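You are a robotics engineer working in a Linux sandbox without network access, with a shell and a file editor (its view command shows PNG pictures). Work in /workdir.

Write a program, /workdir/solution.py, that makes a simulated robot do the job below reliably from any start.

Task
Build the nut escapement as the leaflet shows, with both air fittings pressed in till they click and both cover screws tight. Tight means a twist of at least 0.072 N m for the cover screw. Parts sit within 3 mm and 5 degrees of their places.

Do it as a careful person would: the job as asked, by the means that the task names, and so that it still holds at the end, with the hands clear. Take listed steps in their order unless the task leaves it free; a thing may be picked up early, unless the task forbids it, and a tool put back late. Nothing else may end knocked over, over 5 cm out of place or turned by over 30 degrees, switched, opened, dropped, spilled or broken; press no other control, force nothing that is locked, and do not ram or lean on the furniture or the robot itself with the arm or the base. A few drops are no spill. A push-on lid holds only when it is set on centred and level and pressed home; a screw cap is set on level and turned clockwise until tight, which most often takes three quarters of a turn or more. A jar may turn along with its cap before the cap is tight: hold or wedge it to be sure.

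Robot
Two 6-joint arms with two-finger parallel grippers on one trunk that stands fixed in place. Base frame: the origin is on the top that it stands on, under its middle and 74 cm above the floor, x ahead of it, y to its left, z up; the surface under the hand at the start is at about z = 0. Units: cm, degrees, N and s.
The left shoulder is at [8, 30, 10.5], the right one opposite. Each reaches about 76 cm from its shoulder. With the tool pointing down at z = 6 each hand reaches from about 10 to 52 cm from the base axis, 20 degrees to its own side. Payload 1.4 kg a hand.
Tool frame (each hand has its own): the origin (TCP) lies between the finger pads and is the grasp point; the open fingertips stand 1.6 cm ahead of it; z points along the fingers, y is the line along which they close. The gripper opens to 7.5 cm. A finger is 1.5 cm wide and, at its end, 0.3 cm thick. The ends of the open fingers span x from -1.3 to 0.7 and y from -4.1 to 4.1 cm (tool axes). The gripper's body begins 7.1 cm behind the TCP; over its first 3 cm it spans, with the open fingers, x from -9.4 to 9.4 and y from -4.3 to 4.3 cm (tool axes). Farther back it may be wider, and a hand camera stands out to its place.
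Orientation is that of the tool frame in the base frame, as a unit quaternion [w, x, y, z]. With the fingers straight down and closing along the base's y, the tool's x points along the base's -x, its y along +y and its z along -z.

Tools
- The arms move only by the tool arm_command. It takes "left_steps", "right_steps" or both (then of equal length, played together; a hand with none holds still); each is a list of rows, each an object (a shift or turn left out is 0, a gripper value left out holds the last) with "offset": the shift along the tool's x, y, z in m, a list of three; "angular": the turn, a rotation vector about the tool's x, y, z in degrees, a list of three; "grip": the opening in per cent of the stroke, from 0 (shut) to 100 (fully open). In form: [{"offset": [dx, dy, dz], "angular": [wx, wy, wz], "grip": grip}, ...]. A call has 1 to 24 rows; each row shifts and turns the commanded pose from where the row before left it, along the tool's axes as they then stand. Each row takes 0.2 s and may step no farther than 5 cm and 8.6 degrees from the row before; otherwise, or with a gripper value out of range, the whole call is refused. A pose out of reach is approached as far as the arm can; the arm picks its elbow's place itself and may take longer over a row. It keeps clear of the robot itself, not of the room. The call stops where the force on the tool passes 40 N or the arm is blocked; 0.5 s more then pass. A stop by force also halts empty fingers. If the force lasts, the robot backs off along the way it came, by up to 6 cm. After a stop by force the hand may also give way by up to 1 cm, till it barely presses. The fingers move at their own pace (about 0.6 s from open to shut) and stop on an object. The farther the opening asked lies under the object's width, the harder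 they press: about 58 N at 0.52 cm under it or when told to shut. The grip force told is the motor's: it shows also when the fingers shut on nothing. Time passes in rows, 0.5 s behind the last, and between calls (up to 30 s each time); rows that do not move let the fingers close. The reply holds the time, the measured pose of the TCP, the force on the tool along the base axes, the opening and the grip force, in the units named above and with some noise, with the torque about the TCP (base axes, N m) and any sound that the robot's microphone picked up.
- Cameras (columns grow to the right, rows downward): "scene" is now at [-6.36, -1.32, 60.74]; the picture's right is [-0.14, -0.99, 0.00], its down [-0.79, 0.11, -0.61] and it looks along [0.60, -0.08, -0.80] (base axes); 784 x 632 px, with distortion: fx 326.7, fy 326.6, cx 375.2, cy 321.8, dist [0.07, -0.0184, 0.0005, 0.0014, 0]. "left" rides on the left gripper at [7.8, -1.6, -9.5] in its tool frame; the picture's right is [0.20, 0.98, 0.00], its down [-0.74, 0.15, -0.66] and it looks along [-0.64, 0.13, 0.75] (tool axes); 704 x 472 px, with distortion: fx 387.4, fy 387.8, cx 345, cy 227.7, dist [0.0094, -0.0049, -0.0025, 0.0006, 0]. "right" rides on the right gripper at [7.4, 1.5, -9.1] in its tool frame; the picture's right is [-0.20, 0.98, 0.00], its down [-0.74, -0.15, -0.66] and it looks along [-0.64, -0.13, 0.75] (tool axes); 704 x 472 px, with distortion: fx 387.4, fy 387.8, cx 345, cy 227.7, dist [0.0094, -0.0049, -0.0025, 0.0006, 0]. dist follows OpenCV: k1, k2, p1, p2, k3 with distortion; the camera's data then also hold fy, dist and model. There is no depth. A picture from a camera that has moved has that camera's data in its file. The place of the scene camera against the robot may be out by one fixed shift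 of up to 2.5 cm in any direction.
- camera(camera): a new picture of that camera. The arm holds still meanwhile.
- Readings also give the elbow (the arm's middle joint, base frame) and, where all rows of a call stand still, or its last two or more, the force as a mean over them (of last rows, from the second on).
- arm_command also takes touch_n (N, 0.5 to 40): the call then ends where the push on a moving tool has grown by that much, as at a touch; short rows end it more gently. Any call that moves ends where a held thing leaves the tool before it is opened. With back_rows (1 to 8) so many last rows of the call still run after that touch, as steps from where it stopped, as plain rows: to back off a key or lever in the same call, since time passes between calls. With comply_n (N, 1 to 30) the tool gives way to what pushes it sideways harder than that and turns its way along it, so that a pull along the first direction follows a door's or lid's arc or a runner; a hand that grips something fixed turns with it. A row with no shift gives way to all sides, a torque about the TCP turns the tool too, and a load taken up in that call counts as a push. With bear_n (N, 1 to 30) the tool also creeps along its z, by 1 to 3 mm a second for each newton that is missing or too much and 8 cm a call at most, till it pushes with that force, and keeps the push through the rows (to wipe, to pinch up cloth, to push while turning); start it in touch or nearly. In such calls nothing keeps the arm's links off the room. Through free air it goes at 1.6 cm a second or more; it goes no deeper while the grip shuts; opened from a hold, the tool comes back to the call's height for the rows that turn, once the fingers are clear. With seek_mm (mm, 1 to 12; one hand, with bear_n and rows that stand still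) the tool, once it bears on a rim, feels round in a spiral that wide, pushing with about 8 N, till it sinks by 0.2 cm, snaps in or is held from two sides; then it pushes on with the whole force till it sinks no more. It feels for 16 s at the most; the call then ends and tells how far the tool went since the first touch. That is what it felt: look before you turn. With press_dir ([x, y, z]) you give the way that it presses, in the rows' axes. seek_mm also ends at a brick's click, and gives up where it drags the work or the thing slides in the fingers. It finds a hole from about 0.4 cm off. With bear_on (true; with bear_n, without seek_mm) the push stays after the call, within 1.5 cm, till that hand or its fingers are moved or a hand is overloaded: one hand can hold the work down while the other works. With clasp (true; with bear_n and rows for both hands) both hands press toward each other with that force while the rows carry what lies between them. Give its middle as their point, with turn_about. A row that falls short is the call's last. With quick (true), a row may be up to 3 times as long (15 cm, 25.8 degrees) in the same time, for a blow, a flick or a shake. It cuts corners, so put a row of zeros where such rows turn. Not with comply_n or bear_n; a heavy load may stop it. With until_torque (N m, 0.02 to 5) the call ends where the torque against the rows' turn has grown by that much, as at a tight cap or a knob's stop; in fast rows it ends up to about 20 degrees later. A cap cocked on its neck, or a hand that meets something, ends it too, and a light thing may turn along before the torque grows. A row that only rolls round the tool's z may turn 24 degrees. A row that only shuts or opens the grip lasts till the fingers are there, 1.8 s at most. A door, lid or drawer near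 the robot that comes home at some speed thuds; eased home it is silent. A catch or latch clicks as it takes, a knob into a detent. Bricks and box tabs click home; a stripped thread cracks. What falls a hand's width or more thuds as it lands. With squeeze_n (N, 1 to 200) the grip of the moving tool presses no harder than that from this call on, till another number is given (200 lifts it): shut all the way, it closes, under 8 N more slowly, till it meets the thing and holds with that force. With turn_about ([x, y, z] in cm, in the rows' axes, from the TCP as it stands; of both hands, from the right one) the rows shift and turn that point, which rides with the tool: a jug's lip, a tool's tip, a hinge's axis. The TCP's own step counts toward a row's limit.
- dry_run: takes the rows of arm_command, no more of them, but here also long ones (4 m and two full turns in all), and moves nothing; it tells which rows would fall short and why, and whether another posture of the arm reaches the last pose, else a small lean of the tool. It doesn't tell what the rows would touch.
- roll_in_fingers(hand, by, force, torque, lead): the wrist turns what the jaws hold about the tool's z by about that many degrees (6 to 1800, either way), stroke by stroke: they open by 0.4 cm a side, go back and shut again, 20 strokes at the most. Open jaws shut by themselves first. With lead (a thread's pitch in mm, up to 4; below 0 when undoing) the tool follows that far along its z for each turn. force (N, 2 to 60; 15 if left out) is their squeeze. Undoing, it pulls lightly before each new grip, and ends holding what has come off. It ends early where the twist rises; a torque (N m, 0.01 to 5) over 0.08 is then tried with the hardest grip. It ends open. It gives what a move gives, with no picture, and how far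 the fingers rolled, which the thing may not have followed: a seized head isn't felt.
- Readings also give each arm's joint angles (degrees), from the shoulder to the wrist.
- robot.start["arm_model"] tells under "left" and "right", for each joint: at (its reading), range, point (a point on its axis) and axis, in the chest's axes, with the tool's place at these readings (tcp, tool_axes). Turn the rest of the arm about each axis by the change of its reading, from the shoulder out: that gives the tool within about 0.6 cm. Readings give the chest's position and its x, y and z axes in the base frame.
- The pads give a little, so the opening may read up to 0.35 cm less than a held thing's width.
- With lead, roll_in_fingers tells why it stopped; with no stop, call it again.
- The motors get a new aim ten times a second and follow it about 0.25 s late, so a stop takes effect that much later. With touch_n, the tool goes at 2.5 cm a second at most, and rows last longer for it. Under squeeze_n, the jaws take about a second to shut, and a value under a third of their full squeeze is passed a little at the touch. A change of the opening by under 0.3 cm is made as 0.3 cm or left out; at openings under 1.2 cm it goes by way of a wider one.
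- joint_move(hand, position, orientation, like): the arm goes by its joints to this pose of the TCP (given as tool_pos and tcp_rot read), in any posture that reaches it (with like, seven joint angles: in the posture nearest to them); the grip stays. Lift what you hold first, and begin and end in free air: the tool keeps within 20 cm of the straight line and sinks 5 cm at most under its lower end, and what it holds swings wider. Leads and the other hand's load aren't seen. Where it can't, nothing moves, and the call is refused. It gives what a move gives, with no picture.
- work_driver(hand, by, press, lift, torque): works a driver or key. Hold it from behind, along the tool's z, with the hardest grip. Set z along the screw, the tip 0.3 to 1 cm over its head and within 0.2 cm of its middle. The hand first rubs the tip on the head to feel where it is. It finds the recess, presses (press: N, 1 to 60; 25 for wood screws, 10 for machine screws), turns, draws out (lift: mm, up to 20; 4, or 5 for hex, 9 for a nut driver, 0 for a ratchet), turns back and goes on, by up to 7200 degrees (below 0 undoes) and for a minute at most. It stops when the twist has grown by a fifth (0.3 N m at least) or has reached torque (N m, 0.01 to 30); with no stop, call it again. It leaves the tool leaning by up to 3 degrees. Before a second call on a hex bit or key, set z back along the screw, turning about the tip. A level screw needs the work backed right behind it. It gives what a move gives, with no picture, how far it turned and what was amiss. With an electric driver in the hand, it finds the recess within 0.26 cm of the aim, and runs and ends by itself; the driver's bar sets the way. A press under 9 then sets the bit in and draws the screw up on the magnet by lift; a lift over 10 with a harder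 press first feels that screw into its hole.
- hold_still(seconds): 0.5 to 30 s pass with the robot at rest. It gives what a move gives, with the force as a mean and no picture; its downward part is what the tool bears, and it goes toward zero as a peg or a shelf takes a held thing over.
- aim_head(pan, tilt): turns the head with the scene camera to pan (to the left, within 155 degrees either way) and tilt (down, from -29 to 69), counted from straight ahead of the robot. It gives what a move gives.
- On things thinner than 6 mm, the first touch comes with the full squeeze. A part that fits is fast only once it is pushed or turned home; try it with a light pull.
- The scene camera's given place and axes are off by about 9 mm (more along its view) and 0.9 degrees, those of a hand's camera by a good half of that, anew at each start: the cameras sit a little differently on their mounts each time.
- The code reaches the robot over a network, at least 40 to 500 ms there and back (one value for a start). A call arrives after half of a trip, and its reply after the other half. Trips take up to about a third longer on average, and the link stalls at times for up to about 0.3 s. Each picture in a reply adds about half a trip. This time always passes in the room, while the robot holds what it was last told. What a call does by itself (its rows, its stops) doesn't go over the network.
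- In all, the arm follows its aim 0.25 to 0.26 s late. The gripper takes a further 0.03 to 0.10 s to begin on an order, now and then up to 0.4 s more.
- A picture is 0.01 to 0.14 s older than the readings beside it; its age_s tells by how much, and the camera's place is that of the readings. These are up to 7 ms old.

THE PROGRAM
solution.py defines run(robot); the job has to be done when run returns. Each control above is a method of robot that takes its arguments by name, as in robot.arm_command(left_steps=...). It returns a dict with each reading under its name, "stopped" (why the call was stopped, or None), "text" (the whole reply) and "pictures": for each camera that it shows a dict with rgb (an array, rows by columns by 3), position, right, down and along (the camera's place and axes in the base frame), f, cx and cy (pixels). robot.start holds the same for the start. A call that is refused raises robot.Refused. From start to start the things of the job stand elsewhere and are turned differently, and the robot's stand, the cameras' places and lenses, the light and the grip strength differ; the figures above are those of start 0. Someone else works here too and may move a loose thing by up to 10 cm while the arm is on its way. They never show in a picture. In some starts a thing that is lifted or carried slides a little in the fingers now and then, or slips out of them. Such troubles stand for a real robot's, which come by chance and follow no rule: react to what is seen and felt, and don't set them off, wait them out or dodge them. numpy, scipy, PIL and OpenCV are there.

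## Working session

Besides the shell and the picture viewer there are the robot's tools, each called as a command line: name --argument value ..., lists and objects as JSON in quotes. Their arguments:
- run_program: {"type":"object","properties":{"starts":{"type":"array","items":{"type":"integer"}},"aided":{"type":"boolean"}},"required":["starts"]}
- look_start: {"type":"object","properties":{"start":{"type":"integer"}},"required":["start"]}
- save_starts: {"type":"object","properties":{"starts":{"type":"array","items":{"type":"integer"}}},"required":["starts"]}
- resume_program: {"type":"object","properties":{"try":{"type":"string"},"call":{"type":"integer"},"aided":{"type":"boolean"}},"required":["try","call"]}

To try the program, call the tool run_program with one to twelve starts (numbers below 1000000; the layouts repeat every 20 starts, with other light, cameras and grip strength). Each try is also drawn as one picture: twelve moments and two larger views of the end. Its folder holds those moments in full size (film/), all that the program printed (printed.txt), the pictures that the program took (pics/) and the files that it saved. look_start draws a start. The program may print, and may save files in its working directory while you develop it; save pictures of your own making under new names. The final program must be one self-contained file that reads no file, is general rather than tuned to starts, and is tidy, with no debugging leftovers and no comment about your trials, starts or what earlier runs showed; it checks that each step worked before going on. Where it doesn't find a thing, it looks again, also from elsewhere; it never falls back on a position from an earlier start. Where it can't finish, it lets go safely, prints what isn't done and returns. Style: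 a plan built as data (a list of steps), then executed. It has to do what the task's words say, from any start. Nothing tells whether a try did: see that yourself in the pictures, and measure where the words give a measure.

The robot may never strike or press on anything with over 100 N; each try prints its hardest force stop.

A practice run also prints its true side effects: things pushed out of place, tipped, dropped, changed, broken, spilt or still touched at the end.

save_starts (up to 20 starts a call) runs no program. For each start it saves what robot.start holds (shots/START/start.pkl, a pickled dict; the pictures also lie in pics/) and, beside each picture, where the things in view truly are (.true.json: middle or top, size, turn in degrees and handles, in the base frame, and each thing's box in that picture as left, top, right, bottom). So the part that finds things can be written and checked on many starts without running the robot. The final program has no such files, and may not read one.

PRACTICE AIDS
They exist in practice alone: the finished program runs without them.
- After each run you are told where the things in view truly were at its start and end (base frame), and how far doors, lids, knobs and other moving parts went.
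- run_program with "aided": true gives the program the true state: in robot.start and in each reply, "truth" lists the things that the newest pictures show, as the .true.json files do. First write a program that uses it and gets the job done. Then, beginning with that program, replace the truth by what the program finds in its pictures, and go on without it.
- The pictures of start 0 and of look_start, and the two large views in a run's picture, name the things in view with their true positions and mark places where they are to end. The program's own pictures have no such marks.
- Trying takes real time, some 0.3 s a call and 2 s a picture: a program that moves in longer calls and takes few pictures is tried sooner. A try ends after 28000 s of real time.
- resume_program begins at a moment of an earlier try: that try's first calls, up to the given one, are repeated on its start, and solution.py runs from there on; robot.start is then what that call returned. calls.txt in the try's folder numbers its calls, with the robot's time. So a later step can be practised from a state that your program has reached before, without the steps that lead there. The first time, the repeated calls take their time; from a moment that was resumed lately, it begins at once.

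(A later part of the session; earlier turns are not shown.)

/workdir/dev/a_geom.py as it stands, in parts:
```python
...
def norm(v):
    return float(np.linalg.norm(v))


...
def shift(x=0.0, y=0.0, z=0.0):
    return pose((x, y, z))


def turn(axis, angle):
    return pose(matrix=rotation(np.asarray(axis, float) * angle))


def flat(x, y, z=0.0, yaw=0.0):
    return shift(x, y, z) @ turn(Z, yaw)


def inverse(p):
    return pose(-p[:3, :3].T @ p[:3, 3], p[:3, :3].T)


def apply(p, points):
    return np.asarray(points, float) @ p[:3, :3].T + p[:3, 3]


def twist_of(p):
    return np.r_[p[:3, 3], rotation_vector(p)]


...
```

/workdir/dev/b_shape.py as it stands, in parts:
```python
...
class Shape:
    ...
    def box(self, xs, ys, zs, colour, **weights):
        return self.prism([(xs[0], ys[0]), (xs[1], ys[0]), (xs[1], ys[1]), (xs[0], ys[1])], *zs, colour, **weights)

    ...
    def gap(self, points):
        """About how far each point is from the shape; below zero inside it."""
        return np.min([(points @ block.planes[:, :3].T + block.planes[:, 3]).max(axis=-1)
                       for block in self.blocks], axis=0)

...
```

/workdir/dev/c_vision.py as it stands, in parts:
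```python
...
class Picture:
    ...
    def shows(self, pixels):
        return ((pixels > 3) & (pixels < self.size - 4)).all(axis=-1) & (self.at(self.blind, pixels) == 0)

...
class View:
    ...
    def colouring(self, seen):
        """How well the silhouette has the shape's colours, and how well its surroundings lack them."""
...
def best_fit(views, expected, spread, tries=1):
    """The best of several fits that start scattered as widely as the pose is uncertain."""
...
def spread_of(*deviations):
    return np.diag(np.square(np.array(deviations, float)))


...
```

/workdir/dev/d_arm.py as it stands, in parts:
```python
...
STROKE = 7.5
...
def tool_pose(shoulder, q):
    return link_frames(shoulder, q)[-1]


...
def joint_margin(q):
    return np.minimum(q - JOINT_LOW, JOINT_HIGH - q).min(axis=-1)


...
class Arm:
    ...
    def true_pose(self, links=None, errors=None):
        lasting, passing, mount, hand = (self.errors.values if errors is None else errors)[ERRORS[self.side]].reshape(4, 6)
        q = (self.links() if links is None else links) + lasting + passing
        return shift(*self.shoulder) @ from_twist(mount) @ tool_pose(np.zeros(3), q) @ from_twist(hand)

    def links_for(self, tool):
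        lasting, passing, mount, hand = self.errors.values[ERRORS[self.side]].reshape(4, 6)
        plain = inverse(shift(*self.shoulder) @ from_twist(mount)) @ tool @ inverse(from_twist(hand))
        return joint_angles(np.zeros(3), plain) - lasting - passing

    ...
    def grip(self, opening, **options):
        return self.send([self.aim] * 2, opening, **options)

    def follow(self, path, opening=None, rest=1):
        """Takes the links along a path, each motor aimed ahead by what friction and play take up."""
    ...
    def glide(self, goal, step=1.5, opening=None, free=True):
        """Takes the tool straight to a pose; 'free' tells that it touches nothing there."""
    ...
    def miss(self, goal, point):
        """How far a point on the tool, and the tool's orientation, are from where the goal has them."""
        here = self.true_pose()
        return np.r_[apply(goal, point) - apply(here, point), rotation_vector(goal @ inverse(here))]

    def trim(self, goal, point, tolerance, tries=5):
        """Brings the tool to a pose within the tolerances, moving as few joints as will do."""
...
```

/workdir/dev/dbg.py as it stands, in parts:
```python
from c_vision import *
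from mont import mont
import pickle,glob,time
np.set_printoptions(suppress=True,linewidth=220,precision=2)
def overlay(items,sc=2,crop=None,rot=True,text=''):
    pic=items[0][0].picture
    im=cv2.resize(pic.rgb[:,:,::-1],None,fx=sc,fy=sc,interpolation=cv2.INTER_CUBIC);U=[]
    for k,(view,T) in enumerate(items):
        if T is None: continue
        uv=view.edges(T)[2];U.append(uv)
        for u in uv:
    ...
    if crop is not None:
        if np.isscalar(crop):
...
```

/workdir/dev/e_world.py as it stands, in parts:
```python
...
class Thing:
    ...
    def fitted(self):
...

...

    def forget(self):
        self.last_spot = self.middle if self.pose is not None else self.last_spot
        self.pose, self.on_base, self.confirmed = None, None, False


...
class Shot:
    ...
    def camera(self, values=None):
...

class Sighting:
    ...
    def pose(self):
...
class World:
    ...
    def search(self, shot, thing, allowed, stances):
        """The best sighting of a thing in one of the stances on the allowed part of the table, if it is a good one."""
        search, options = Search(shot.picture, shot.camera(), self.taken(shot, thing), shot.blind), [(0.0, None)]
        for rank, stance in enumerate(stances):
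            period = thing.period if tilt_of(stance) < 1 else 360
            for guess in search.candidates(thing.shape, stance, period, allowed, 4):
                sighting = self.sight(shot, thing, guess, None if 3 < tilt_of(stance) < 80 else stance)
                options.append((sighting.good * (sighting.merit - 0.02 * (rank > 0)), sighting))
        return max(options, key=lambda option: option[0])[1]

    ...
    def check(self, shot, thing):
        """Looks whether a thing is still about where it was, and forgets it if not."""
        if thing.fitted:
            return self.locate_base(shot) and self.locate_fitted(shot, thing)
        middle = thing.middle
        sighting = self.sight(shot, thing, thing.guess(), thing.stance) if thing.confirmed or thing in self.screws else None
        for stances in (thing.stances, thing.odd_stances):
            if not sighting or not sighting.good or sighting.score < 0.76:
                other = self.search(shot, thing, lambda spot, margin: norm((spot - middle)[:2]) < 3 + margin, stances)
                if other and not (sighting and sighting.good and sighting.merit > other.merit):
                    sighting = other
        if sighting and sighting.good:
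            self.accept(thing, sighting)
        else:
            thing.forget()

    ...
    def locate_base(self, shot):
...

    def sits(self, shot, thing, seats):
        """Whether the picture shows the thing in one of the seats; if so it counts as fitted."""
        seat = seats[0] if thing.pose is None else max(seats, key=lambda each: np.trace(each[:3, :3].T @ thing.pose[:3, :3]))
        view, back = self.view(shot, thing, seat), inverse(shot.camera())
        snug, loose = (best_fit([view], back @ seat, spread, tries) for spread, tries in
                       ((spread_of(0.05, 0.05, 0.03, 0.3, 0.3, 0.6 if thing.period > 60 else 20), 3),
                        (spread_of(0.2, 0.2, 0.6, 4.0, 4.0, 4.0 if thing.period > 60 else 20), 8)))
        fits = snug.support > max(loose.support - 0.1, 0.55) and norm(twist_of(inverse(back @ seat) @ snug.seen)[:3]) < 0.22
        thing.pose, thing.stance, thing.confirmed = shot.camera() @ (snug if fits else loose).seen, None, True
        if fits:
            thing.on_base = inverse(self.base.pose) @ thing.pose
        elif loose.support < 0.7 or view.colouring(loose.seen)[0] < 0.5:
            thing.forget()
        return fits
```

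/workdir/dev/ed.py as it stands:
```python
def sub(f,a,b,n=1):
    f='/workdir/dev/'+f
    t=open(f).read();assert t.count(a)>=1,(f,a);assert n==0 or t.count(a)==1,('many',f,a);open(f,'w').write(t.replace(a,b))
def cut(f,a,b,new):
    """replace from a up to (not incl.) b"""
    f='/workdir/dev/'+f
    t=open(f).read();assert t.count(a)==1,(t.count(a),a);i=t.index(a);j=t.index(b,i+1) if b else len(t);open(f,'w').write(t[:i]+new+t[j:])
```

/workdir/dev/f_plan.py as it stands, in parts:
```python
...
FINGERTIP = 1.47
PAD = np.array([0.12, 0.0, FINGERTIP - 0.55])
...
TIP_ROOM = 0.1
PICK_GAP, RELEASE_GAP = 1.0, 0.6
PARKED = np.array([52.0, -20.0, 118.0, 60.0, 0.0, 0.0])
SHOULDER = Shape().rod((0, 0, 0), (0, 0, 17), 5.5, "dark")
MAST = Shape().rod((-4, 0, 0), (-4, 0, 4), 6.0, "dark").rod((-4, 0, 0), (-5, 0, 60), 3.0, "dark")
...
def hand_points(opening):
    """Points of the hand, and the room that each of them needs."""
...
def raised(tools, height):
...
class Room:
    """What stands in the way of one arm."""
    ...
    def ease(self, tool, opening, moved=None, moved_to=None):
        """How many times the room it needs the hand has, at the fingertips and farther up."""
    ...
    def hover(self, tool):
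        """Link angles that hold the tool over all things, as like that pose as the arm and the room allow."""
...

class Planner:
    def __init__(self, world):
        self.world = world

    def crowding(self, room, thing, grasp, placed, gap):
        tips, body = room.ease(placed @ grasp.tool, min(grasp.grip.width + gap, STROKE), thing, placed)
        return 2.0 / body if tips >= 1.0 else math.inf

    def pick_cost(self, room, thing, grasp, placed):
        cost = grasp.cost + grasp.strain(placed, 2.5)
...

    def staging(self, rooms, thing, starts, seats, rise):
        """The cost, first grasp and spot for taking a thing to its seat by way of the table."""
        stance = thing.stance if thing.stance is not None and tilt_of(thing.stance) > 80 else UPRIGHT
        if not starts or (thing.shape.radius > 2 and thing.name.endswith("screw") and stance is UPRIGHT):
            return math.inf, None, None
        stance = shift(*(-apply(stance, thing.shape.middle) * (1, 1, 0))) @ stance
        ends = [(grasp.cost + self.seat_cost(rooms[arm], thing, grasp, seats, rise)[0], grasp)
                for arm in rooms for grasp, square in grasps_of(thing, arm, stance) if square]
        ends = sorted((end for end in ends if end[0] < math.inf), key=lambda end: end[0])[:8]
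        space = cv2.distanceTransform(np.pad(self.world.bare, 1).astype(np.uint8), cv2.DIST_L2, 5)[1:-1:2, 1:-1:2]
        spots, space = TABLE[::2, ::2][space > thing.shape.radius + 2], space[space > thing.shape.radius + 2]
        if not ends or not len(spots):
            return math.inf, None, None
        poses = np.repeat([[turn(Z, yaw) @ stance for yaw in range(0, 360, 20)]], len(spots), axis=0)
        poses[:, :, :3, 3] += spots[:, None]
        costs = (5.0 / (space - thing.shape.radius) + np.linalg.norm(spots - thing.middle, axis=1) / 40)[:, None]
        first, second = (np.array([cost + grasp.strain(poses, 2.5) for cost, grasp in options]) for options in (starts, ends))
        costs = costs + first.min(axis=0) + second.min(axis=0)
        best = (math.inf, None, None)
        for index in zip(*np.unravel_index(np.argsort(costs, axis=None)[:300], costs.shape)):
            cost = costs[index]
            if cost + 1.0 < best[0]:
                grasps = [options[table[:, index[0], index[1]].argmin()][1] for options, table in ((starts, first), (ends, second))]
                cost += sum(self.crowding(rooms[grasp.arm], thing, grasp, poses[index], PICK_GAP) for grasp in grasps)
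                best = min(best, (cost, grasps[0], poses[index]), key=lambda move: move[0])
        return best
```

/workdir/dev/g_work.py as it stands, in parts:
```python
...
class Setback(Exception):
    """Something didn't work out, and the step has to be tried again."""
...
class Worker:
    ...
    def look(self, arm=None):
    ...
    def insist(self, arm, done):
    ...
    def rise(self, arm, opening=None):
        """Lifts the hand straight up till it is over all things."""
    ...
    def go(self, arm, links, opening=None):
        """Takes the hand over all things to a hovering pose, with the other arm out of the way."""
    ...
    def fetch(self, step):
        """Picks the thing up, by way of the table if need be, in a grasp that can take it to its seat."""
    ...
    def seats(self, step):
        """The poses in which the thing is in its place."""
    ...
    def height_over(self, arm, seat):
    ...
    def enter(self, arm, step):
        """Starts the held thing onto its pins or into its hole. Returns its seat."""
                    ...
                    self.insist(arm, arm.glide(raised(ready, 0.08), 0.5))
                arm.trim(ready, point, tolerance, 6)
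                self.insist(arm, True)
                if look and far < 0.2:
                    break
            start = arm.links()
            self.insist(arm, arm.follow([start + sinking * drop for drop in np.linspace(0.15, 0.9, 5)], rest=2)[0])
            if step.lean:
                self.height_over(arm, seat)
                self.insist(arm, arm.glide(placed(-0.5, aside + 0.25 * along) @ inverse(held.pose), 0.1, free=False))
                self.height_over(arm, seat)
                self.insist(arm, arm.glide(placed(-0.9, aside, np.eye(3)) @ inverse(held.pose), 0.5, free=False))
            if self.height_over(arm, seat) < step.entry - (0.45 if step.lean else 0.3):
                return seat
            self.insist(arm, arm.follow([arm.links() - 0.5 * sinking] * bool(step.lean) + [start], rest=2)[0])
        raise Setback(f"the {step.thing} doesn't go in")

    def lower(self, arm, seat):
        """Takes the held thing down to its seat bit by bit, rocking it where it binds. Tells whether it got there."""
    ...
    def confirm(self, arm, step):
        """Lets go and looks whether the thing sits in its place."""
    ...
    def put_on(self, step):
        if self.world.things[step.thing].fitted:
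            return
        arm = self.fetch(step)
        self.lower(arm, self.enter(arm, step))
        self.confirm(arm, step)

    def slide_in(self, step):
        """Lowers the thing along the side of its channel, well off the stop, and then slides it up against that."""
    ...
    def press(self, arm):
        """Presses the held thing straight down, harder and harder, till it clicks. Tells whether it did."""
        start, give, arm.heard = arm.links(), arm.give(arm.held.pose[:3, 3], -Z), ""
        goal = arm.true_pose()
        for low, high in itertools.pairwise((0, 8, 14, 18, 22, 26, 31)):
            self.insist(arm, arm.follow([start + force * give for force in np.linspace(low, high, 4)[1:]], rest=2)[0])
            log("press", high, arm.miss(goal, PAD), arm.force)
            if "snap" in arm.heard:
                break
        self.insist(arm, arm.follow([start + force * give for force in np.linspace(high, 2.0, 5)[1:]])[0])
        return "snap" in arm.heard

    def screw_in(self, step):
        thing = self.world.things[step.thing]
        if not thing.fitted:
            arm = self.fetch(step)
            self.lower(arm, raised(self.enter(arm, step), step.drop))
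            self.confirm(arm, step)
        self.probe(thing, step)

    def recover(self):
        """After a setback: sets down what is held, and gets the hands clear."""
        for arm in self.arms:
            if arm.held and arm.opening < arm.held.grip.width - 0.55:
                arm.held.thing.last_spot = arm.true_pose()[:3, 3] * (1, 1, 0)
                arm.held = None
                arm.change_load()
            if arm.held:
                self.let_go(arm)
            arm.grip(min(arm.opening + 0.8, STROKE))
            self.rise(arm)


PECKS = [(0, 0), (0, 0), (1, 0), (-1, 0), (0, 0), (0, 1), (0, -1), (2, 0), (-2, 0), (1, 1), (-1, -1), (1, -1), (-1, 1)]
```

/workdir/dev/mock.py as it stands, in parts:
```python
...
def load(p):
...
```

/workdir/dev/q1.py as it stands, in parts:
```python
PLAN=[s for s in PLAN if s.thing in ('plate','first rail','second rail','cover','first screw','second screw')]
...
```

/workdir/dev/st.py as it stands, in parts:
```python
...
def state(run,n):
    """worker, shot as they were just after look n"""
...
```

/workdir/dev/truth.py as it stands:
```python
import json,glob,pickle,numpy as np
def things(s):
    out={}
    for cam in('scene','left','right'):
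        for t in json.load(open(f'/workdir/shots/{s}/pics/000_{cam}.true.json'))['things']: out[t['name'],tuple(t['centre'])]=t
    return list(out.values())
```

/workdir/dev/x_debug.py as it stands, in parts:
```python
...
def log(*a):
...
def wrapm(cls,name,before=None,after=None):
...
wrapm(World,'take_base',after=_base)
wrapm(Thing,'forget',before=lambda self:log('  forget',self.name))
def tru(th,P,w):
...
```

```bash
cd /workdir/dev; python3 - <<'E'
from ed import *
cut('g_work.py','    def screw_in','    def recover','''    def screw_in(self, step):
        """Stands a screw in its hole and turns it with the fingertips till it is down and they feel it tight."""
        world, thing = self.world, self.world.things[step.thing]
        if not thing.fitted:
            arm = self.fetch(step)
            self.lower(arm, raised(self.enter(arm, step), step.drop))
            self.confirm(arm, step)
        arm, yaws = self.planner.stroke(thing, self.seats(step)[0, :3, 3] + (SHANK - THREAD) * Z)
        if arm is None:
            raise Setback(f"there is no room to turn the {thing.name}")

        def circle(height):
            return circling(self.seats(step)[0, :3, 3] + (SHANK - THREAD + height) * Z, yaws)

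        self.go(arm, Room(world, arm).hover(circle(0.0)[0]), STROKE)
        self.insist(arm, arm.glide(circle(3.0)[0]))
        world.check(self.look(arm), thing)
        idle = self.twist(arm, circle(3.0))
        world.check(self.look(arm), thing)
        self.insist(arm, arm.follow(arm.links_for(circle(3.0))[::-1], TURNING_GAP)[0])
        depth, twists, sure = 0.12, [], False
        for stroke in range(MOST_STROKES):
            left = thing.pose[2, 3] - self.seats(step)[0, 2, 3] + THREAD
            if not sure or left < 0.05 or stroke % 4 == 0:
                self.insist(arm, arm.glide(circle(left + 0.5)[0], 0.7))
                world.locate_base(self.look(arm))
            arm.trim(circle(left + 0.35)[0], PAD, np.array([0.12, 0.12, 0.15, 1.5, 1.5, 5.0]), 3)
            self.insist(arm, arm.glide(circle(left - depth)[0], 0.25, free=False))
            arm.grip(0.0)
            twist = self.twist(arm, circle(max(left - depth, -0.08))) - idle if arm.opening > 0.55 else 0.0
            sure = arm.opening > 0.55
            log("stroke", stroke, "left %.2f depth %.2f twist %.3f idle %.3f" % (left, depth, twist, idle), sure, arm.opening, DBG["screw"](arm, thing))
            if sure:
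                thing.sink(world.base, min(left, PITCH * (yaws[0] - yaws[-1]) / 360))
            twists += [twist] * (sure and left < 0.01)
            depth = min(depth + 0.07 * (not sure or left < 0.01 and twist < FIRM_TWIST), 0.45)
            arm.grip(TURNING_GAP)
            if sum(each > FIRM_TWIST for each in twists) >= 2:
                break
            back = arm.links_for(circle(left + 0.35))
            self.insist(arm, arm.follow(back[int(np.abs(back - arm.links())[:, 5].argmin())::-1])[0])
        self.rise(arm)
        arm.grip(STROKE)
        shot = self.look(arm)
        world.locate_base(shot)
        if max(twists, default=0.0) < TIGHT + 0.015 or not world.shows(shot, thing, raised(self.seats(step)[0], -THREAD))[0]:
            raise Setback(f"the {thing.name} isn't tight")

    def twist(self, arm, tools):
        """Turns the hand through these poses and tells the mean torque against that, in N m."""
        torques = []
        for part in np.array_split(arm.links_for(tools[1:]), 3):
            if not arm.follow(part)[0]:
                return 0.0
            torques.append(arm.reply[arm.side + "_moment"][2])
        return float(np.mean(torques))

''')
sub('g_work.py','''PECKS = [''','''SHANK, THREAD, PITCH = 3.5, 0.45, 0.08
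TIGHT, FIRM_TWIST, MOST_STROKES = 0.072, 0.115, 26
PECKS = [''')
sub('f_plan.py','''PICK_GAP, RELEASE_GAP = 1.0, 0.6
''','''PICK_GAP, RELEASE_GAP, TURNING_GAP = 1.0, 0.6, 1.8
''')
sub('f_plan.py','''class Planner:
''','''def circling(point, yaws):
    """Tool poses that point straight down, with the middle of the fingertips at that point."""
    return np.array([flat(*point, yaw) @ turn(Y, 180) @ shift(-PAD[0], 0, -FINGERTIP) for yaw in yaws])


class Planner:
''')
sub('f_plan.py','''    def staging(self''','''    def stroke(self, thing, point):
        """The arm and the tool's yaws for the longest clockwise stroke about a screw whose head is to end at that point."""
        yaws = np.arange(360, -200, -8)
        tools, options = circling(point + 0.5 * Z, yaws), []
        for arm in self.world.arms:
            room, links = Room(self.world, arm), arm.links_for(tools)
            margins = np.minimum(joint_margin(links), joint_margin(arm.links_for(raised(tools, 2.5))) + 3)
            margins *= [margin > 5 and room.ease(tool, TURNING_GAP)[0] > 1 for margin, tool in zip(margins, tools)]
            options += [(count + margins[first:first + count].min() / 5, len(options) + first, arm, yaws[first:first + count])
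                        for first in range(45) for count in (25, 19, 13, 7) if margins[first:first + count].min() > 5]
        return max(options, default=(0, 0, None, None), key=lambda option: option[0])[2:]

    def staging(self''')
sub('f_plan.py','''(count + margins[first:first + count].min() / 5, len(options) + first, arm, yaws''','''(count + margins[first:first + count].min() / 5, arm, yaws''')
sub('f_plan.py','default=(0, 0, None, None), key=lambda option: option[0])[2:]','default=(0, None, None), key=lambda option: option[0])[1:]')
cut('e_world.py','    def sits(',None,'''    def shows(self, shot, thing, seat):
        """Whether the picture shows the thing in that seat, and else where near it; None if it isn't there."""
        view, back = self.view(shot, thing, seat), inverse(shot.camera())
        snug, loose = (best_fit([view], back @ seat, spread, tries) for spread, tries in
                       ((spread_of(0.05, 0.05, 0.03, 0.3, 0.3, 0.6 if thing.period > 60 else 20), 3),
                        (spread_of(0.2, 0.2, 0.6, 4.0, 4.0, 4.0 if thing.period > 60 else 20), 8)))
        if snug.support > max(loose.support - 0.1, 0.55) and norm(twist_of(inverse(back @ seat) @ snug.seen)[:3]) < 0.22:
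            return True, shot.camera() @ snug.seen
        return False, shot.camera() @ loose.seen if loose.support > 0.7 and view.colouring(loose.seen)[0] > 0.5 else None

    def sits(self, shot, thing, seats):
        """Whether the picture shows the thing in one of the seats; if so it counts as fitted."""
        seat = seats[0] if thing.pose is None else max(seats, key=lambda each: np.trace(each[:3, :3].T @ thing.pose[:3, :3]))
        fits, placed = self.shows(shot, thing, seat)
        thing.forget()
        if placed is not None:
            thing.pose, thing.stance, thing.confirmed = placed, None, True
            thing.on_base = inverse(self.base.pose) @ placed if fits else None
        return fits
''')
sub('e_world.py','''    def forget(self):''','''    def sink(self, base, depth):
        self.on_base = shift(z=-depth) @ self.on_base
        self.pose = base.pose @ self.on_base

    def forget(self):''')
cut('e_world.py','        for stances in (thing.stances, thing.odd_stances):','        if sighting and sighting.good:\n            self.accept','''        for stances, lead in ((thing.stances, 0.02), (thing.odd_stances, 0.06)):
            if not sighting or not sighting.good or sighting.score < 0.76:
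                other = self.search(shot, thing, lambda spot, margin: norm((spot - middle)[:2]) < 3 + margin, stances)
                if other and not (sighting and sighting.good and sighting.merit + lead > other.merit):
                    sighting = other
''')
sub('e_world.py','''                options.append((sighting.good * (sighting.merit - 0.02 * (rank > 0)), sighting))''','''                plain = thing not in self.screws or sighting.match.in_sight > 0.7 and sighting.outer > 0.6
                options.append((sighting.good * plain * (sighting.merit - 0.02 * (rank > 0)), sighting))''')
sub('x_debug.py',"wrapm(Thing,'forget',before=lambda self:log('  forget',self.name))","""wrapm(Thing,'forget',before=lambda self:traceback.extract_stack()[-3].name in('sits','close_on') or log('  forget',self.name))
def _screw(arm,thing):
    c=thing.middle;t=sorted([t for t in arm.reply.get('truth') or () if t['name']=='cover screw'],key=lambda t:norm(c-t['centre']))[:1]
    return [(t['centre'][2],t['yaw']) for t in t]
DBG['screw']=_screw
wrapm(World,'shows',after=lambda r,self,shot,th,seat:th in self.screws and log('  shows',r[0],r[1] is not None and twist_of(inverse(seat)@r[1])))""")
sub('g_work.py','''            log("press", high, arm.miss(goal, PAD), arm.force)
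''','')
sub('g_work.py','''        goal = arm.true_pose()
        for low, high''','''        for low, high''')
sub('g_work.py','''                self.height_over(arm, seat)
                self.insist(arm, arm.glide(placed(-0.5''','''                self.insist(arm, arm.glide(placed(-0.5''')
sub('g_work.py','''                self.height_over(arm, seat)
                self.insist(arm, arm.glide(placed(-0.9''','''                self.insist(arm, arm.glide(placed(-0.9''')
sub('g_work.py','''        self.height_over(arm, seat)
        self.confirm(arm, step)

    def press_in''','''        self.confirm(arm, step)

    def press_in''')
sub('g_work.py','''        arm = self.fetch(step)
        seat = self.enter(arm, step)
        axes''','''        if self.world.things[step.thing].fitted:
            return
        arm = self.fetch(step)
        seat = self.enter(arm, step)
        axes''')
E
cat > t37.py <<'E'
from st import *
k,sh=state('023_start29',38);w=k.world
for st in PLAN[9:11]:
    th=w.things[st.thing];r=k.planner.stroke(th,k.seats(st)[0,:3,3]+3.05*Z);print(r[0].side,r[1])
E
python3 t37.py; sh b.sh
```

```text
left [  64   56   48   40   32   24   16    8    0   -8  -16  -24  -32  -40  -48  -56  -64  -72  -80  -88  -96 -104 -112 -120 -128]
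left [  64   56   48   40   32   24   16    8    0   -8  -16  -24  -32  -40  -48  -56  -64  -72  -80  -88  -96 -104 -112 -120 -128]
```

```bash
cd /workdir/dev; python3 - <<'E'
from truth import things
import numpy as np
for s in range(20):
    T=things(s);o=[]
    for t in T:
        x,y,z=t['centre'];r=min(np.hypot(x-6,y-30),np.hypot(x-6,y+30))
        if t['name'] in('leaflet','bench screwdriver') or 'rest' in t['name']: continue
        if x<17.5 or r<15 or r>46: o.append('%s(%.0f,%.0f,%d)r%.0f'%(t['name'].split()[-1],x,y,t['yaw'],r))
    print(s,' '.join(o))
E
cat t17.py; grep -n "dry_run" p*.py | head -5
```

```text
0 fitting(54,-32,-136)r48
1 
2 guide(12,-21,-47)r11 cylinder(16,2,81)r30 fitting(17,-29,-117)r11
3 cover(53,36,6)r48 fitting(50,-15,-171)r47
4 cover(51,41,-172)r47
5 cylinder(13,-15,-142)r17 fitting(20,-35,-42)r14
6 sensor(56,-26,129)r50 fitting(21,-28,-178)r15
7 
8 cover(54,37,88)r48 guide(14,1,147)r30 cylinder(13,-13,137)r18 sensor(55,-25,-100)r49
9 sensor(52,-16,-114)r49
10 plate(16,24,-67)r12
11 shuttle(13,12,27)r19 guide(11,4,176)r27 sensor(44,2,-76)r47 fitting(13,-9,66)r22 fitting(14,-22,114)r12
12 plate(14,14,-115)r18 guide(17,-6,-141)r26 fitting(54,-10,31)r51
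13 cover(48,50,-47)r47 shuttle(10,-0,-166)r30 screw(48,1,-115)r51 screw(46,-3,-115)r48
14 cover(46,54,-118)r46 shuttle(14,8,39)r24 guide(52,-14,-43)r49 cylinder(12,-6,54)r25 screw(46,2,-94)r49 screw(45,-3,-94)r48 holder(46,-0,-94)r49
15 cylinder(53,-9,180)r51 sensor(57,-26,7)r52
16 plate(15,24,-89)r11 fitting(13,2,162)r29
17 shuttle(7,-12,-17)r18 fitting(17,-16,-105)r18
18 plate(15,45,-83)r17 screw(45,3,-72)r47 screw(46,-1,-72)r49
19 plate(15,22,-82)r12 shuttle(17,-21,-39)r14 fitting(15,-30,162)r9 fitting(16,-6,106)r25
from mock import *
from f_plan import *
from truth import things
import sys
SEAT={'plate':((-2.75,-3.25,1.8),3.3),'first rail':((-2.75,-4.9,2.6),2.5),'second rail':((-2.75,-1.6,2.6),2.5),'guide':((6.8,-2.45,1.8),2.2),'shuttle':((4.5,-2,1.8),2.6),'cylinder':((4.5,4.75,1.8),2),
'first fitting':((4.5,3.45,3.8),1.6),'second fitting':((4.5,6.05,3.8),1.6),'cover':((-2.75,-3.25,3.6),1.8),'first screw':((-2.75,-4.9,1.8),3.2),'second screw':((-2.75,-1.6,1.8),3.2),'sensor':((-.15,-3.25,3.7),2.4)}
YB={}
def build(s):
    st=pickle.load(open(f'/workdir/shots/{s}/start.pkl','rb'));w=World(Rob(st));T=things(s);used=set()
    for th in w.things.values():
        for i,t in enumerate(T):
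            if t['name']==tname(th.name) and i not in used:
                used.add(i)
                if 'fitting' in th.name:
                    th.stance=th.stances[0];P=turn(Z,t['yaw']+90)@th.stance;th.pose=shift(*(np.array(t['centre'])-apply(P,th.shape.middle))*[1,1,0])@P
                else:
                    th.pose=truth_pose(t,th)
                    if t['tilt']>3: th.pose[2,3]=1.2
                    th.stance=shift(z=th.pose[2,3])
                break
    if w.base.pose is None:
        y=w.things['stand'].pose[1,3]+23.7 if w.things['stand'].pose is not None else 2.2
        w.base.pose=flat(w.things['stand'].pose[0,3]-5.2,y,yaw=-90)
    if w.things['leaflet'].pose is None: w.things['leaflet'].pose=flat(63.5,w.base.pose[1,3],yaw=-90)
    return w
def bare(w):
    P=TABLE.reshape(-1,3)+[0,0,.3];b=(abs(P[:,1]-w.base.pose[1,3])<60)&(P[:,0]>10)
    for t in w.known():
        c=apply(t.pose,t.shape.corners)[:,:2];h=ConvexHull(c).equations;b&=(P[:,:2]@h[:,:2].T+h[:,2]).max(1)>.5
    w.bare=b.reshape(w.bare.shape)
if __name__=='__main__':
  for s in range(int(sys.argv[1]),int(sys.argv[2])):
    w=build(s);pl=Planner(w);out=[];t0=time.time()
    for n,(p,rise) in SEAT.items():
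        th=w.things[n];seats=np.array([w.base.pose@shift(*p)@turn(Z,a) for a in np.arange(0,360,th.period if th.period>60 else 15)])
        txt=n.split()[-1][:3]+':'
        if th.pose is None: th.pose=seats[0];continue
        for k in range(3):
            bare(w);g,dest,final=pl.next_move(th,seats,rise)
            if g is None: txt+='FAIL%s'%th.middle.round();break
            txt+=g.arm.side[0].upper()+'%.0f'%tilt_of(th.pose@g.tool@turn(X,180))
            th.pose=dest
            if final: break
            th.stance=th.stance if 'fit' in n else UPRIGHT;txt+='>'
        th.pose=seats[0];out.append(txt)
    print(s,'%.0f'%w.base.pose[1,3],' '.join(out),'%.0fs'%(time.time()-t0),flush=True)
p6.py:21:        try: t=robot.dry_run(left_steps=rows)['text']
```

```bash
cd /workdir/dev; cat p6.py; grep -l "fall short" ../runs/*/*.txt | head; f=$(grep -l "fall short" ../runs/*/*.txt | head -1); grep -h "fall short" $f | cut -c1-260 | awk 'NR%12==1' | head -12; cat mock.py | head -30
```

```text
import pickle
def run(robot):
    e=Errors();a=Arm(robot,'left',e);b=Arm(robot,'right',e);out=[]
    b.travel([np.array([-52.,-20,118,60,0,0])]);a.travel([np.array([-30.,10,95,65,0,0])],2.5)
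    start=tool_pose(a.shoulder,a.aim)
    rng=np.random.default_rng(1)
    for centre,count in (((6,30),900),((6,-30),500),((-4,0),200)):
      n=0
      while n<count:
        r=rng.uniform(7.5,15)+2*(centre[1]==0);az=rng.uniform(-1.6,1.6)
        p=np.array([centre[0]+r*np.cos(az),centre[1]+r*np.sin(az),rng.uniform(1.2,3)+rng.uniform(0,7)*(rng.random()<.3)])
        R=rotation(np.r_[rng.normal(0,20,2),0])@rotation(Y*180)@rotation(Z*rng.uniform(-180,180))
        q=joint_angles(a.shoulder,pose(p,R))
        if joint_margin(q)<1: continue
        n+=1
        rows=[];last=start;up=joint_angles(a.shoulder,shift(z=5)@pose(p,R))
        mid=(a.aim+q)/2;mid[1]-=10
        for qq in (mid,q):
            G=tool_pose(a.shoulder,qq);s=twist_of(inverse(last)@G);last=G
            rows.append({'offset':(s[:3]/100).tolist(),'angular':s[3:].tolist()})
        try: t=robot.dry_run(left_steps=rows)['text']
        except robot.Refused as x: t='REF '+str(x)
        out.append((centre,q,t))
    pickle.dump((out,b.joints),open('dry.pkl','wb'))
from dbg import *
from e_world import *
LOGS=sorted(glob.glob('/workdir/runs/00[67]_start*/log.pkl'))
class Rob:
    def __init__(s,start): s.start=start
TN={'base':'escapement base','leaflet':'leaflet','guide':'red guide','plate':'brass wear plate','stand':'fitting stand','driver':'bench screwdriver','rail':'track rail','cover':'amber cover','plate rest':'plate rest','cover rest':'cover rest','holder':'screw holder','shuttle':'white shuttle','cylinder':'air cylinder','sensor':'orange sensor','fitting':'air fitting','screw':'cover screw'}
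def tname(n): return TN[n.replace('first ','').replace('second ','')]
def load(p):
    d=pickle.load(open(p,'rb'));w=World(Rob(d['start']));L=d['log']
    for k,a in enumerate(w.arms):
        views=[]
        for e in L[3*k:3*k+3]:
            pic=Picture(e['pic'],w.mats[a.side]);pic.blind[385:]=1
            views.append(View(pic,fingers_shape(e['joints'][a.side][2])))
        exp=inverse(a.camera)
        a.camera=inverse(best_fit(views,exp,carried(spread_of(.35,.35,.9,.6,.6,.6),exp),6).seen)
    return d,w
def shot_of(w,e):
    for a in w.arms:
        q,pl,op=e['joints'][a.side];a.errors.drift(a.side,q-a.joints);a.joints,a.play,a.opening=q,pl,op
    arm={'left':w.arms[0],'right':w.arms[1]}.get(e['cam'])
    return Shot(e['pic'],w.mats[e['cam']],w.errors,w.arms,arm)
def terr(d,thing,P=None):
    P=thing.pose if P is None else P
    c=apply(P,thing.shape.middle);T=[t for t in d['truth'] if t['name']==tname(thing.name)]
    if not T: return np.full(3,np.nan),np.nan
    t=min(T,key=lambda t:norm(c-t['centre']))
    per=thing.period
    return c-t['centre'],wrap((yaw_of(P)-t['yaw'])*360/per)*per/360
def allowed(s,m): return 4-m<s[0]<68+m and abs(s[1])<60+m
```

```bash
cd /workdir/dev; ls ../runs/*/dry.pkl; cat > t38.py <<'E'
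from st import *
import collections,re
np.set_printoptions(precision=2,suppress=True)
out,bj=pickle.load(open(glob.glob('/workdir/runs/*/dry.pkl')[0],'rb'))
print(collections.Counter(re.sub(r'[\d.]+','#',t)[:170] for c,q,t in out).most_common(8))
sh=np.array([6,30,10.5]);P,N=hand_points(2.5)
PL=Shape().box((1.5,10.5),(-11,11),(-1,0.5),'dark')
rows=[]
for c,q,t in out:
    T=tool_pose(sh,q);p=apply(T,P)
    if p[:,2].min()<0: continue
    def euc(p,lo,hi): return np.linalg.norm(np.maximum(np.maximum(np.array(lo)-p,p-np.array(hi)),0),axis=1).min()
    g=min(euc(p,(1.5,y-11,-1),(10.5,y+11,.5)) for y in(30,-30))
    s=min(SHOULDER.gap(p-(6,y,0)).min() for y in (30,-30));m=MAST.gap(p).min()
    rows.append((c[1],g,s,m,'every row' in t,'row 2' in t or 'rows' in t))
R=np.array(rows,float)
for name,col,other in(('plate',1,(2,3)),('shoulder',2,(1,3)),('mast',3,(1,2))):
    sel=(R[:,other[0]]>3.5)&(R[:,other[1]]>3.5)
    print(name,[(b,int((m:=sel&(R[:,col]>=b)&(R[:,col]<b+.5)).sum()),round(R[m,4].mean(),2) if m.any() else None) for b in np.arange(0,6,.5).tolist()])
E
python3 t38.py 2>&1 | sed 's/np.float64//g'
```

```text
../runs/011_start21/dry.pkl
../runs/015_start24/dry.pkl
Traceback (most recent call last):
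  File "/workdir/dev/t38.py", line 4, in <module>
    out,bj=pickle.load(open(glob.glob('/workdir/runs/*/dry.pkl')[0],'rb'))
    ^^^^^^
ValueError: too many values to unpack (expected 2)
```

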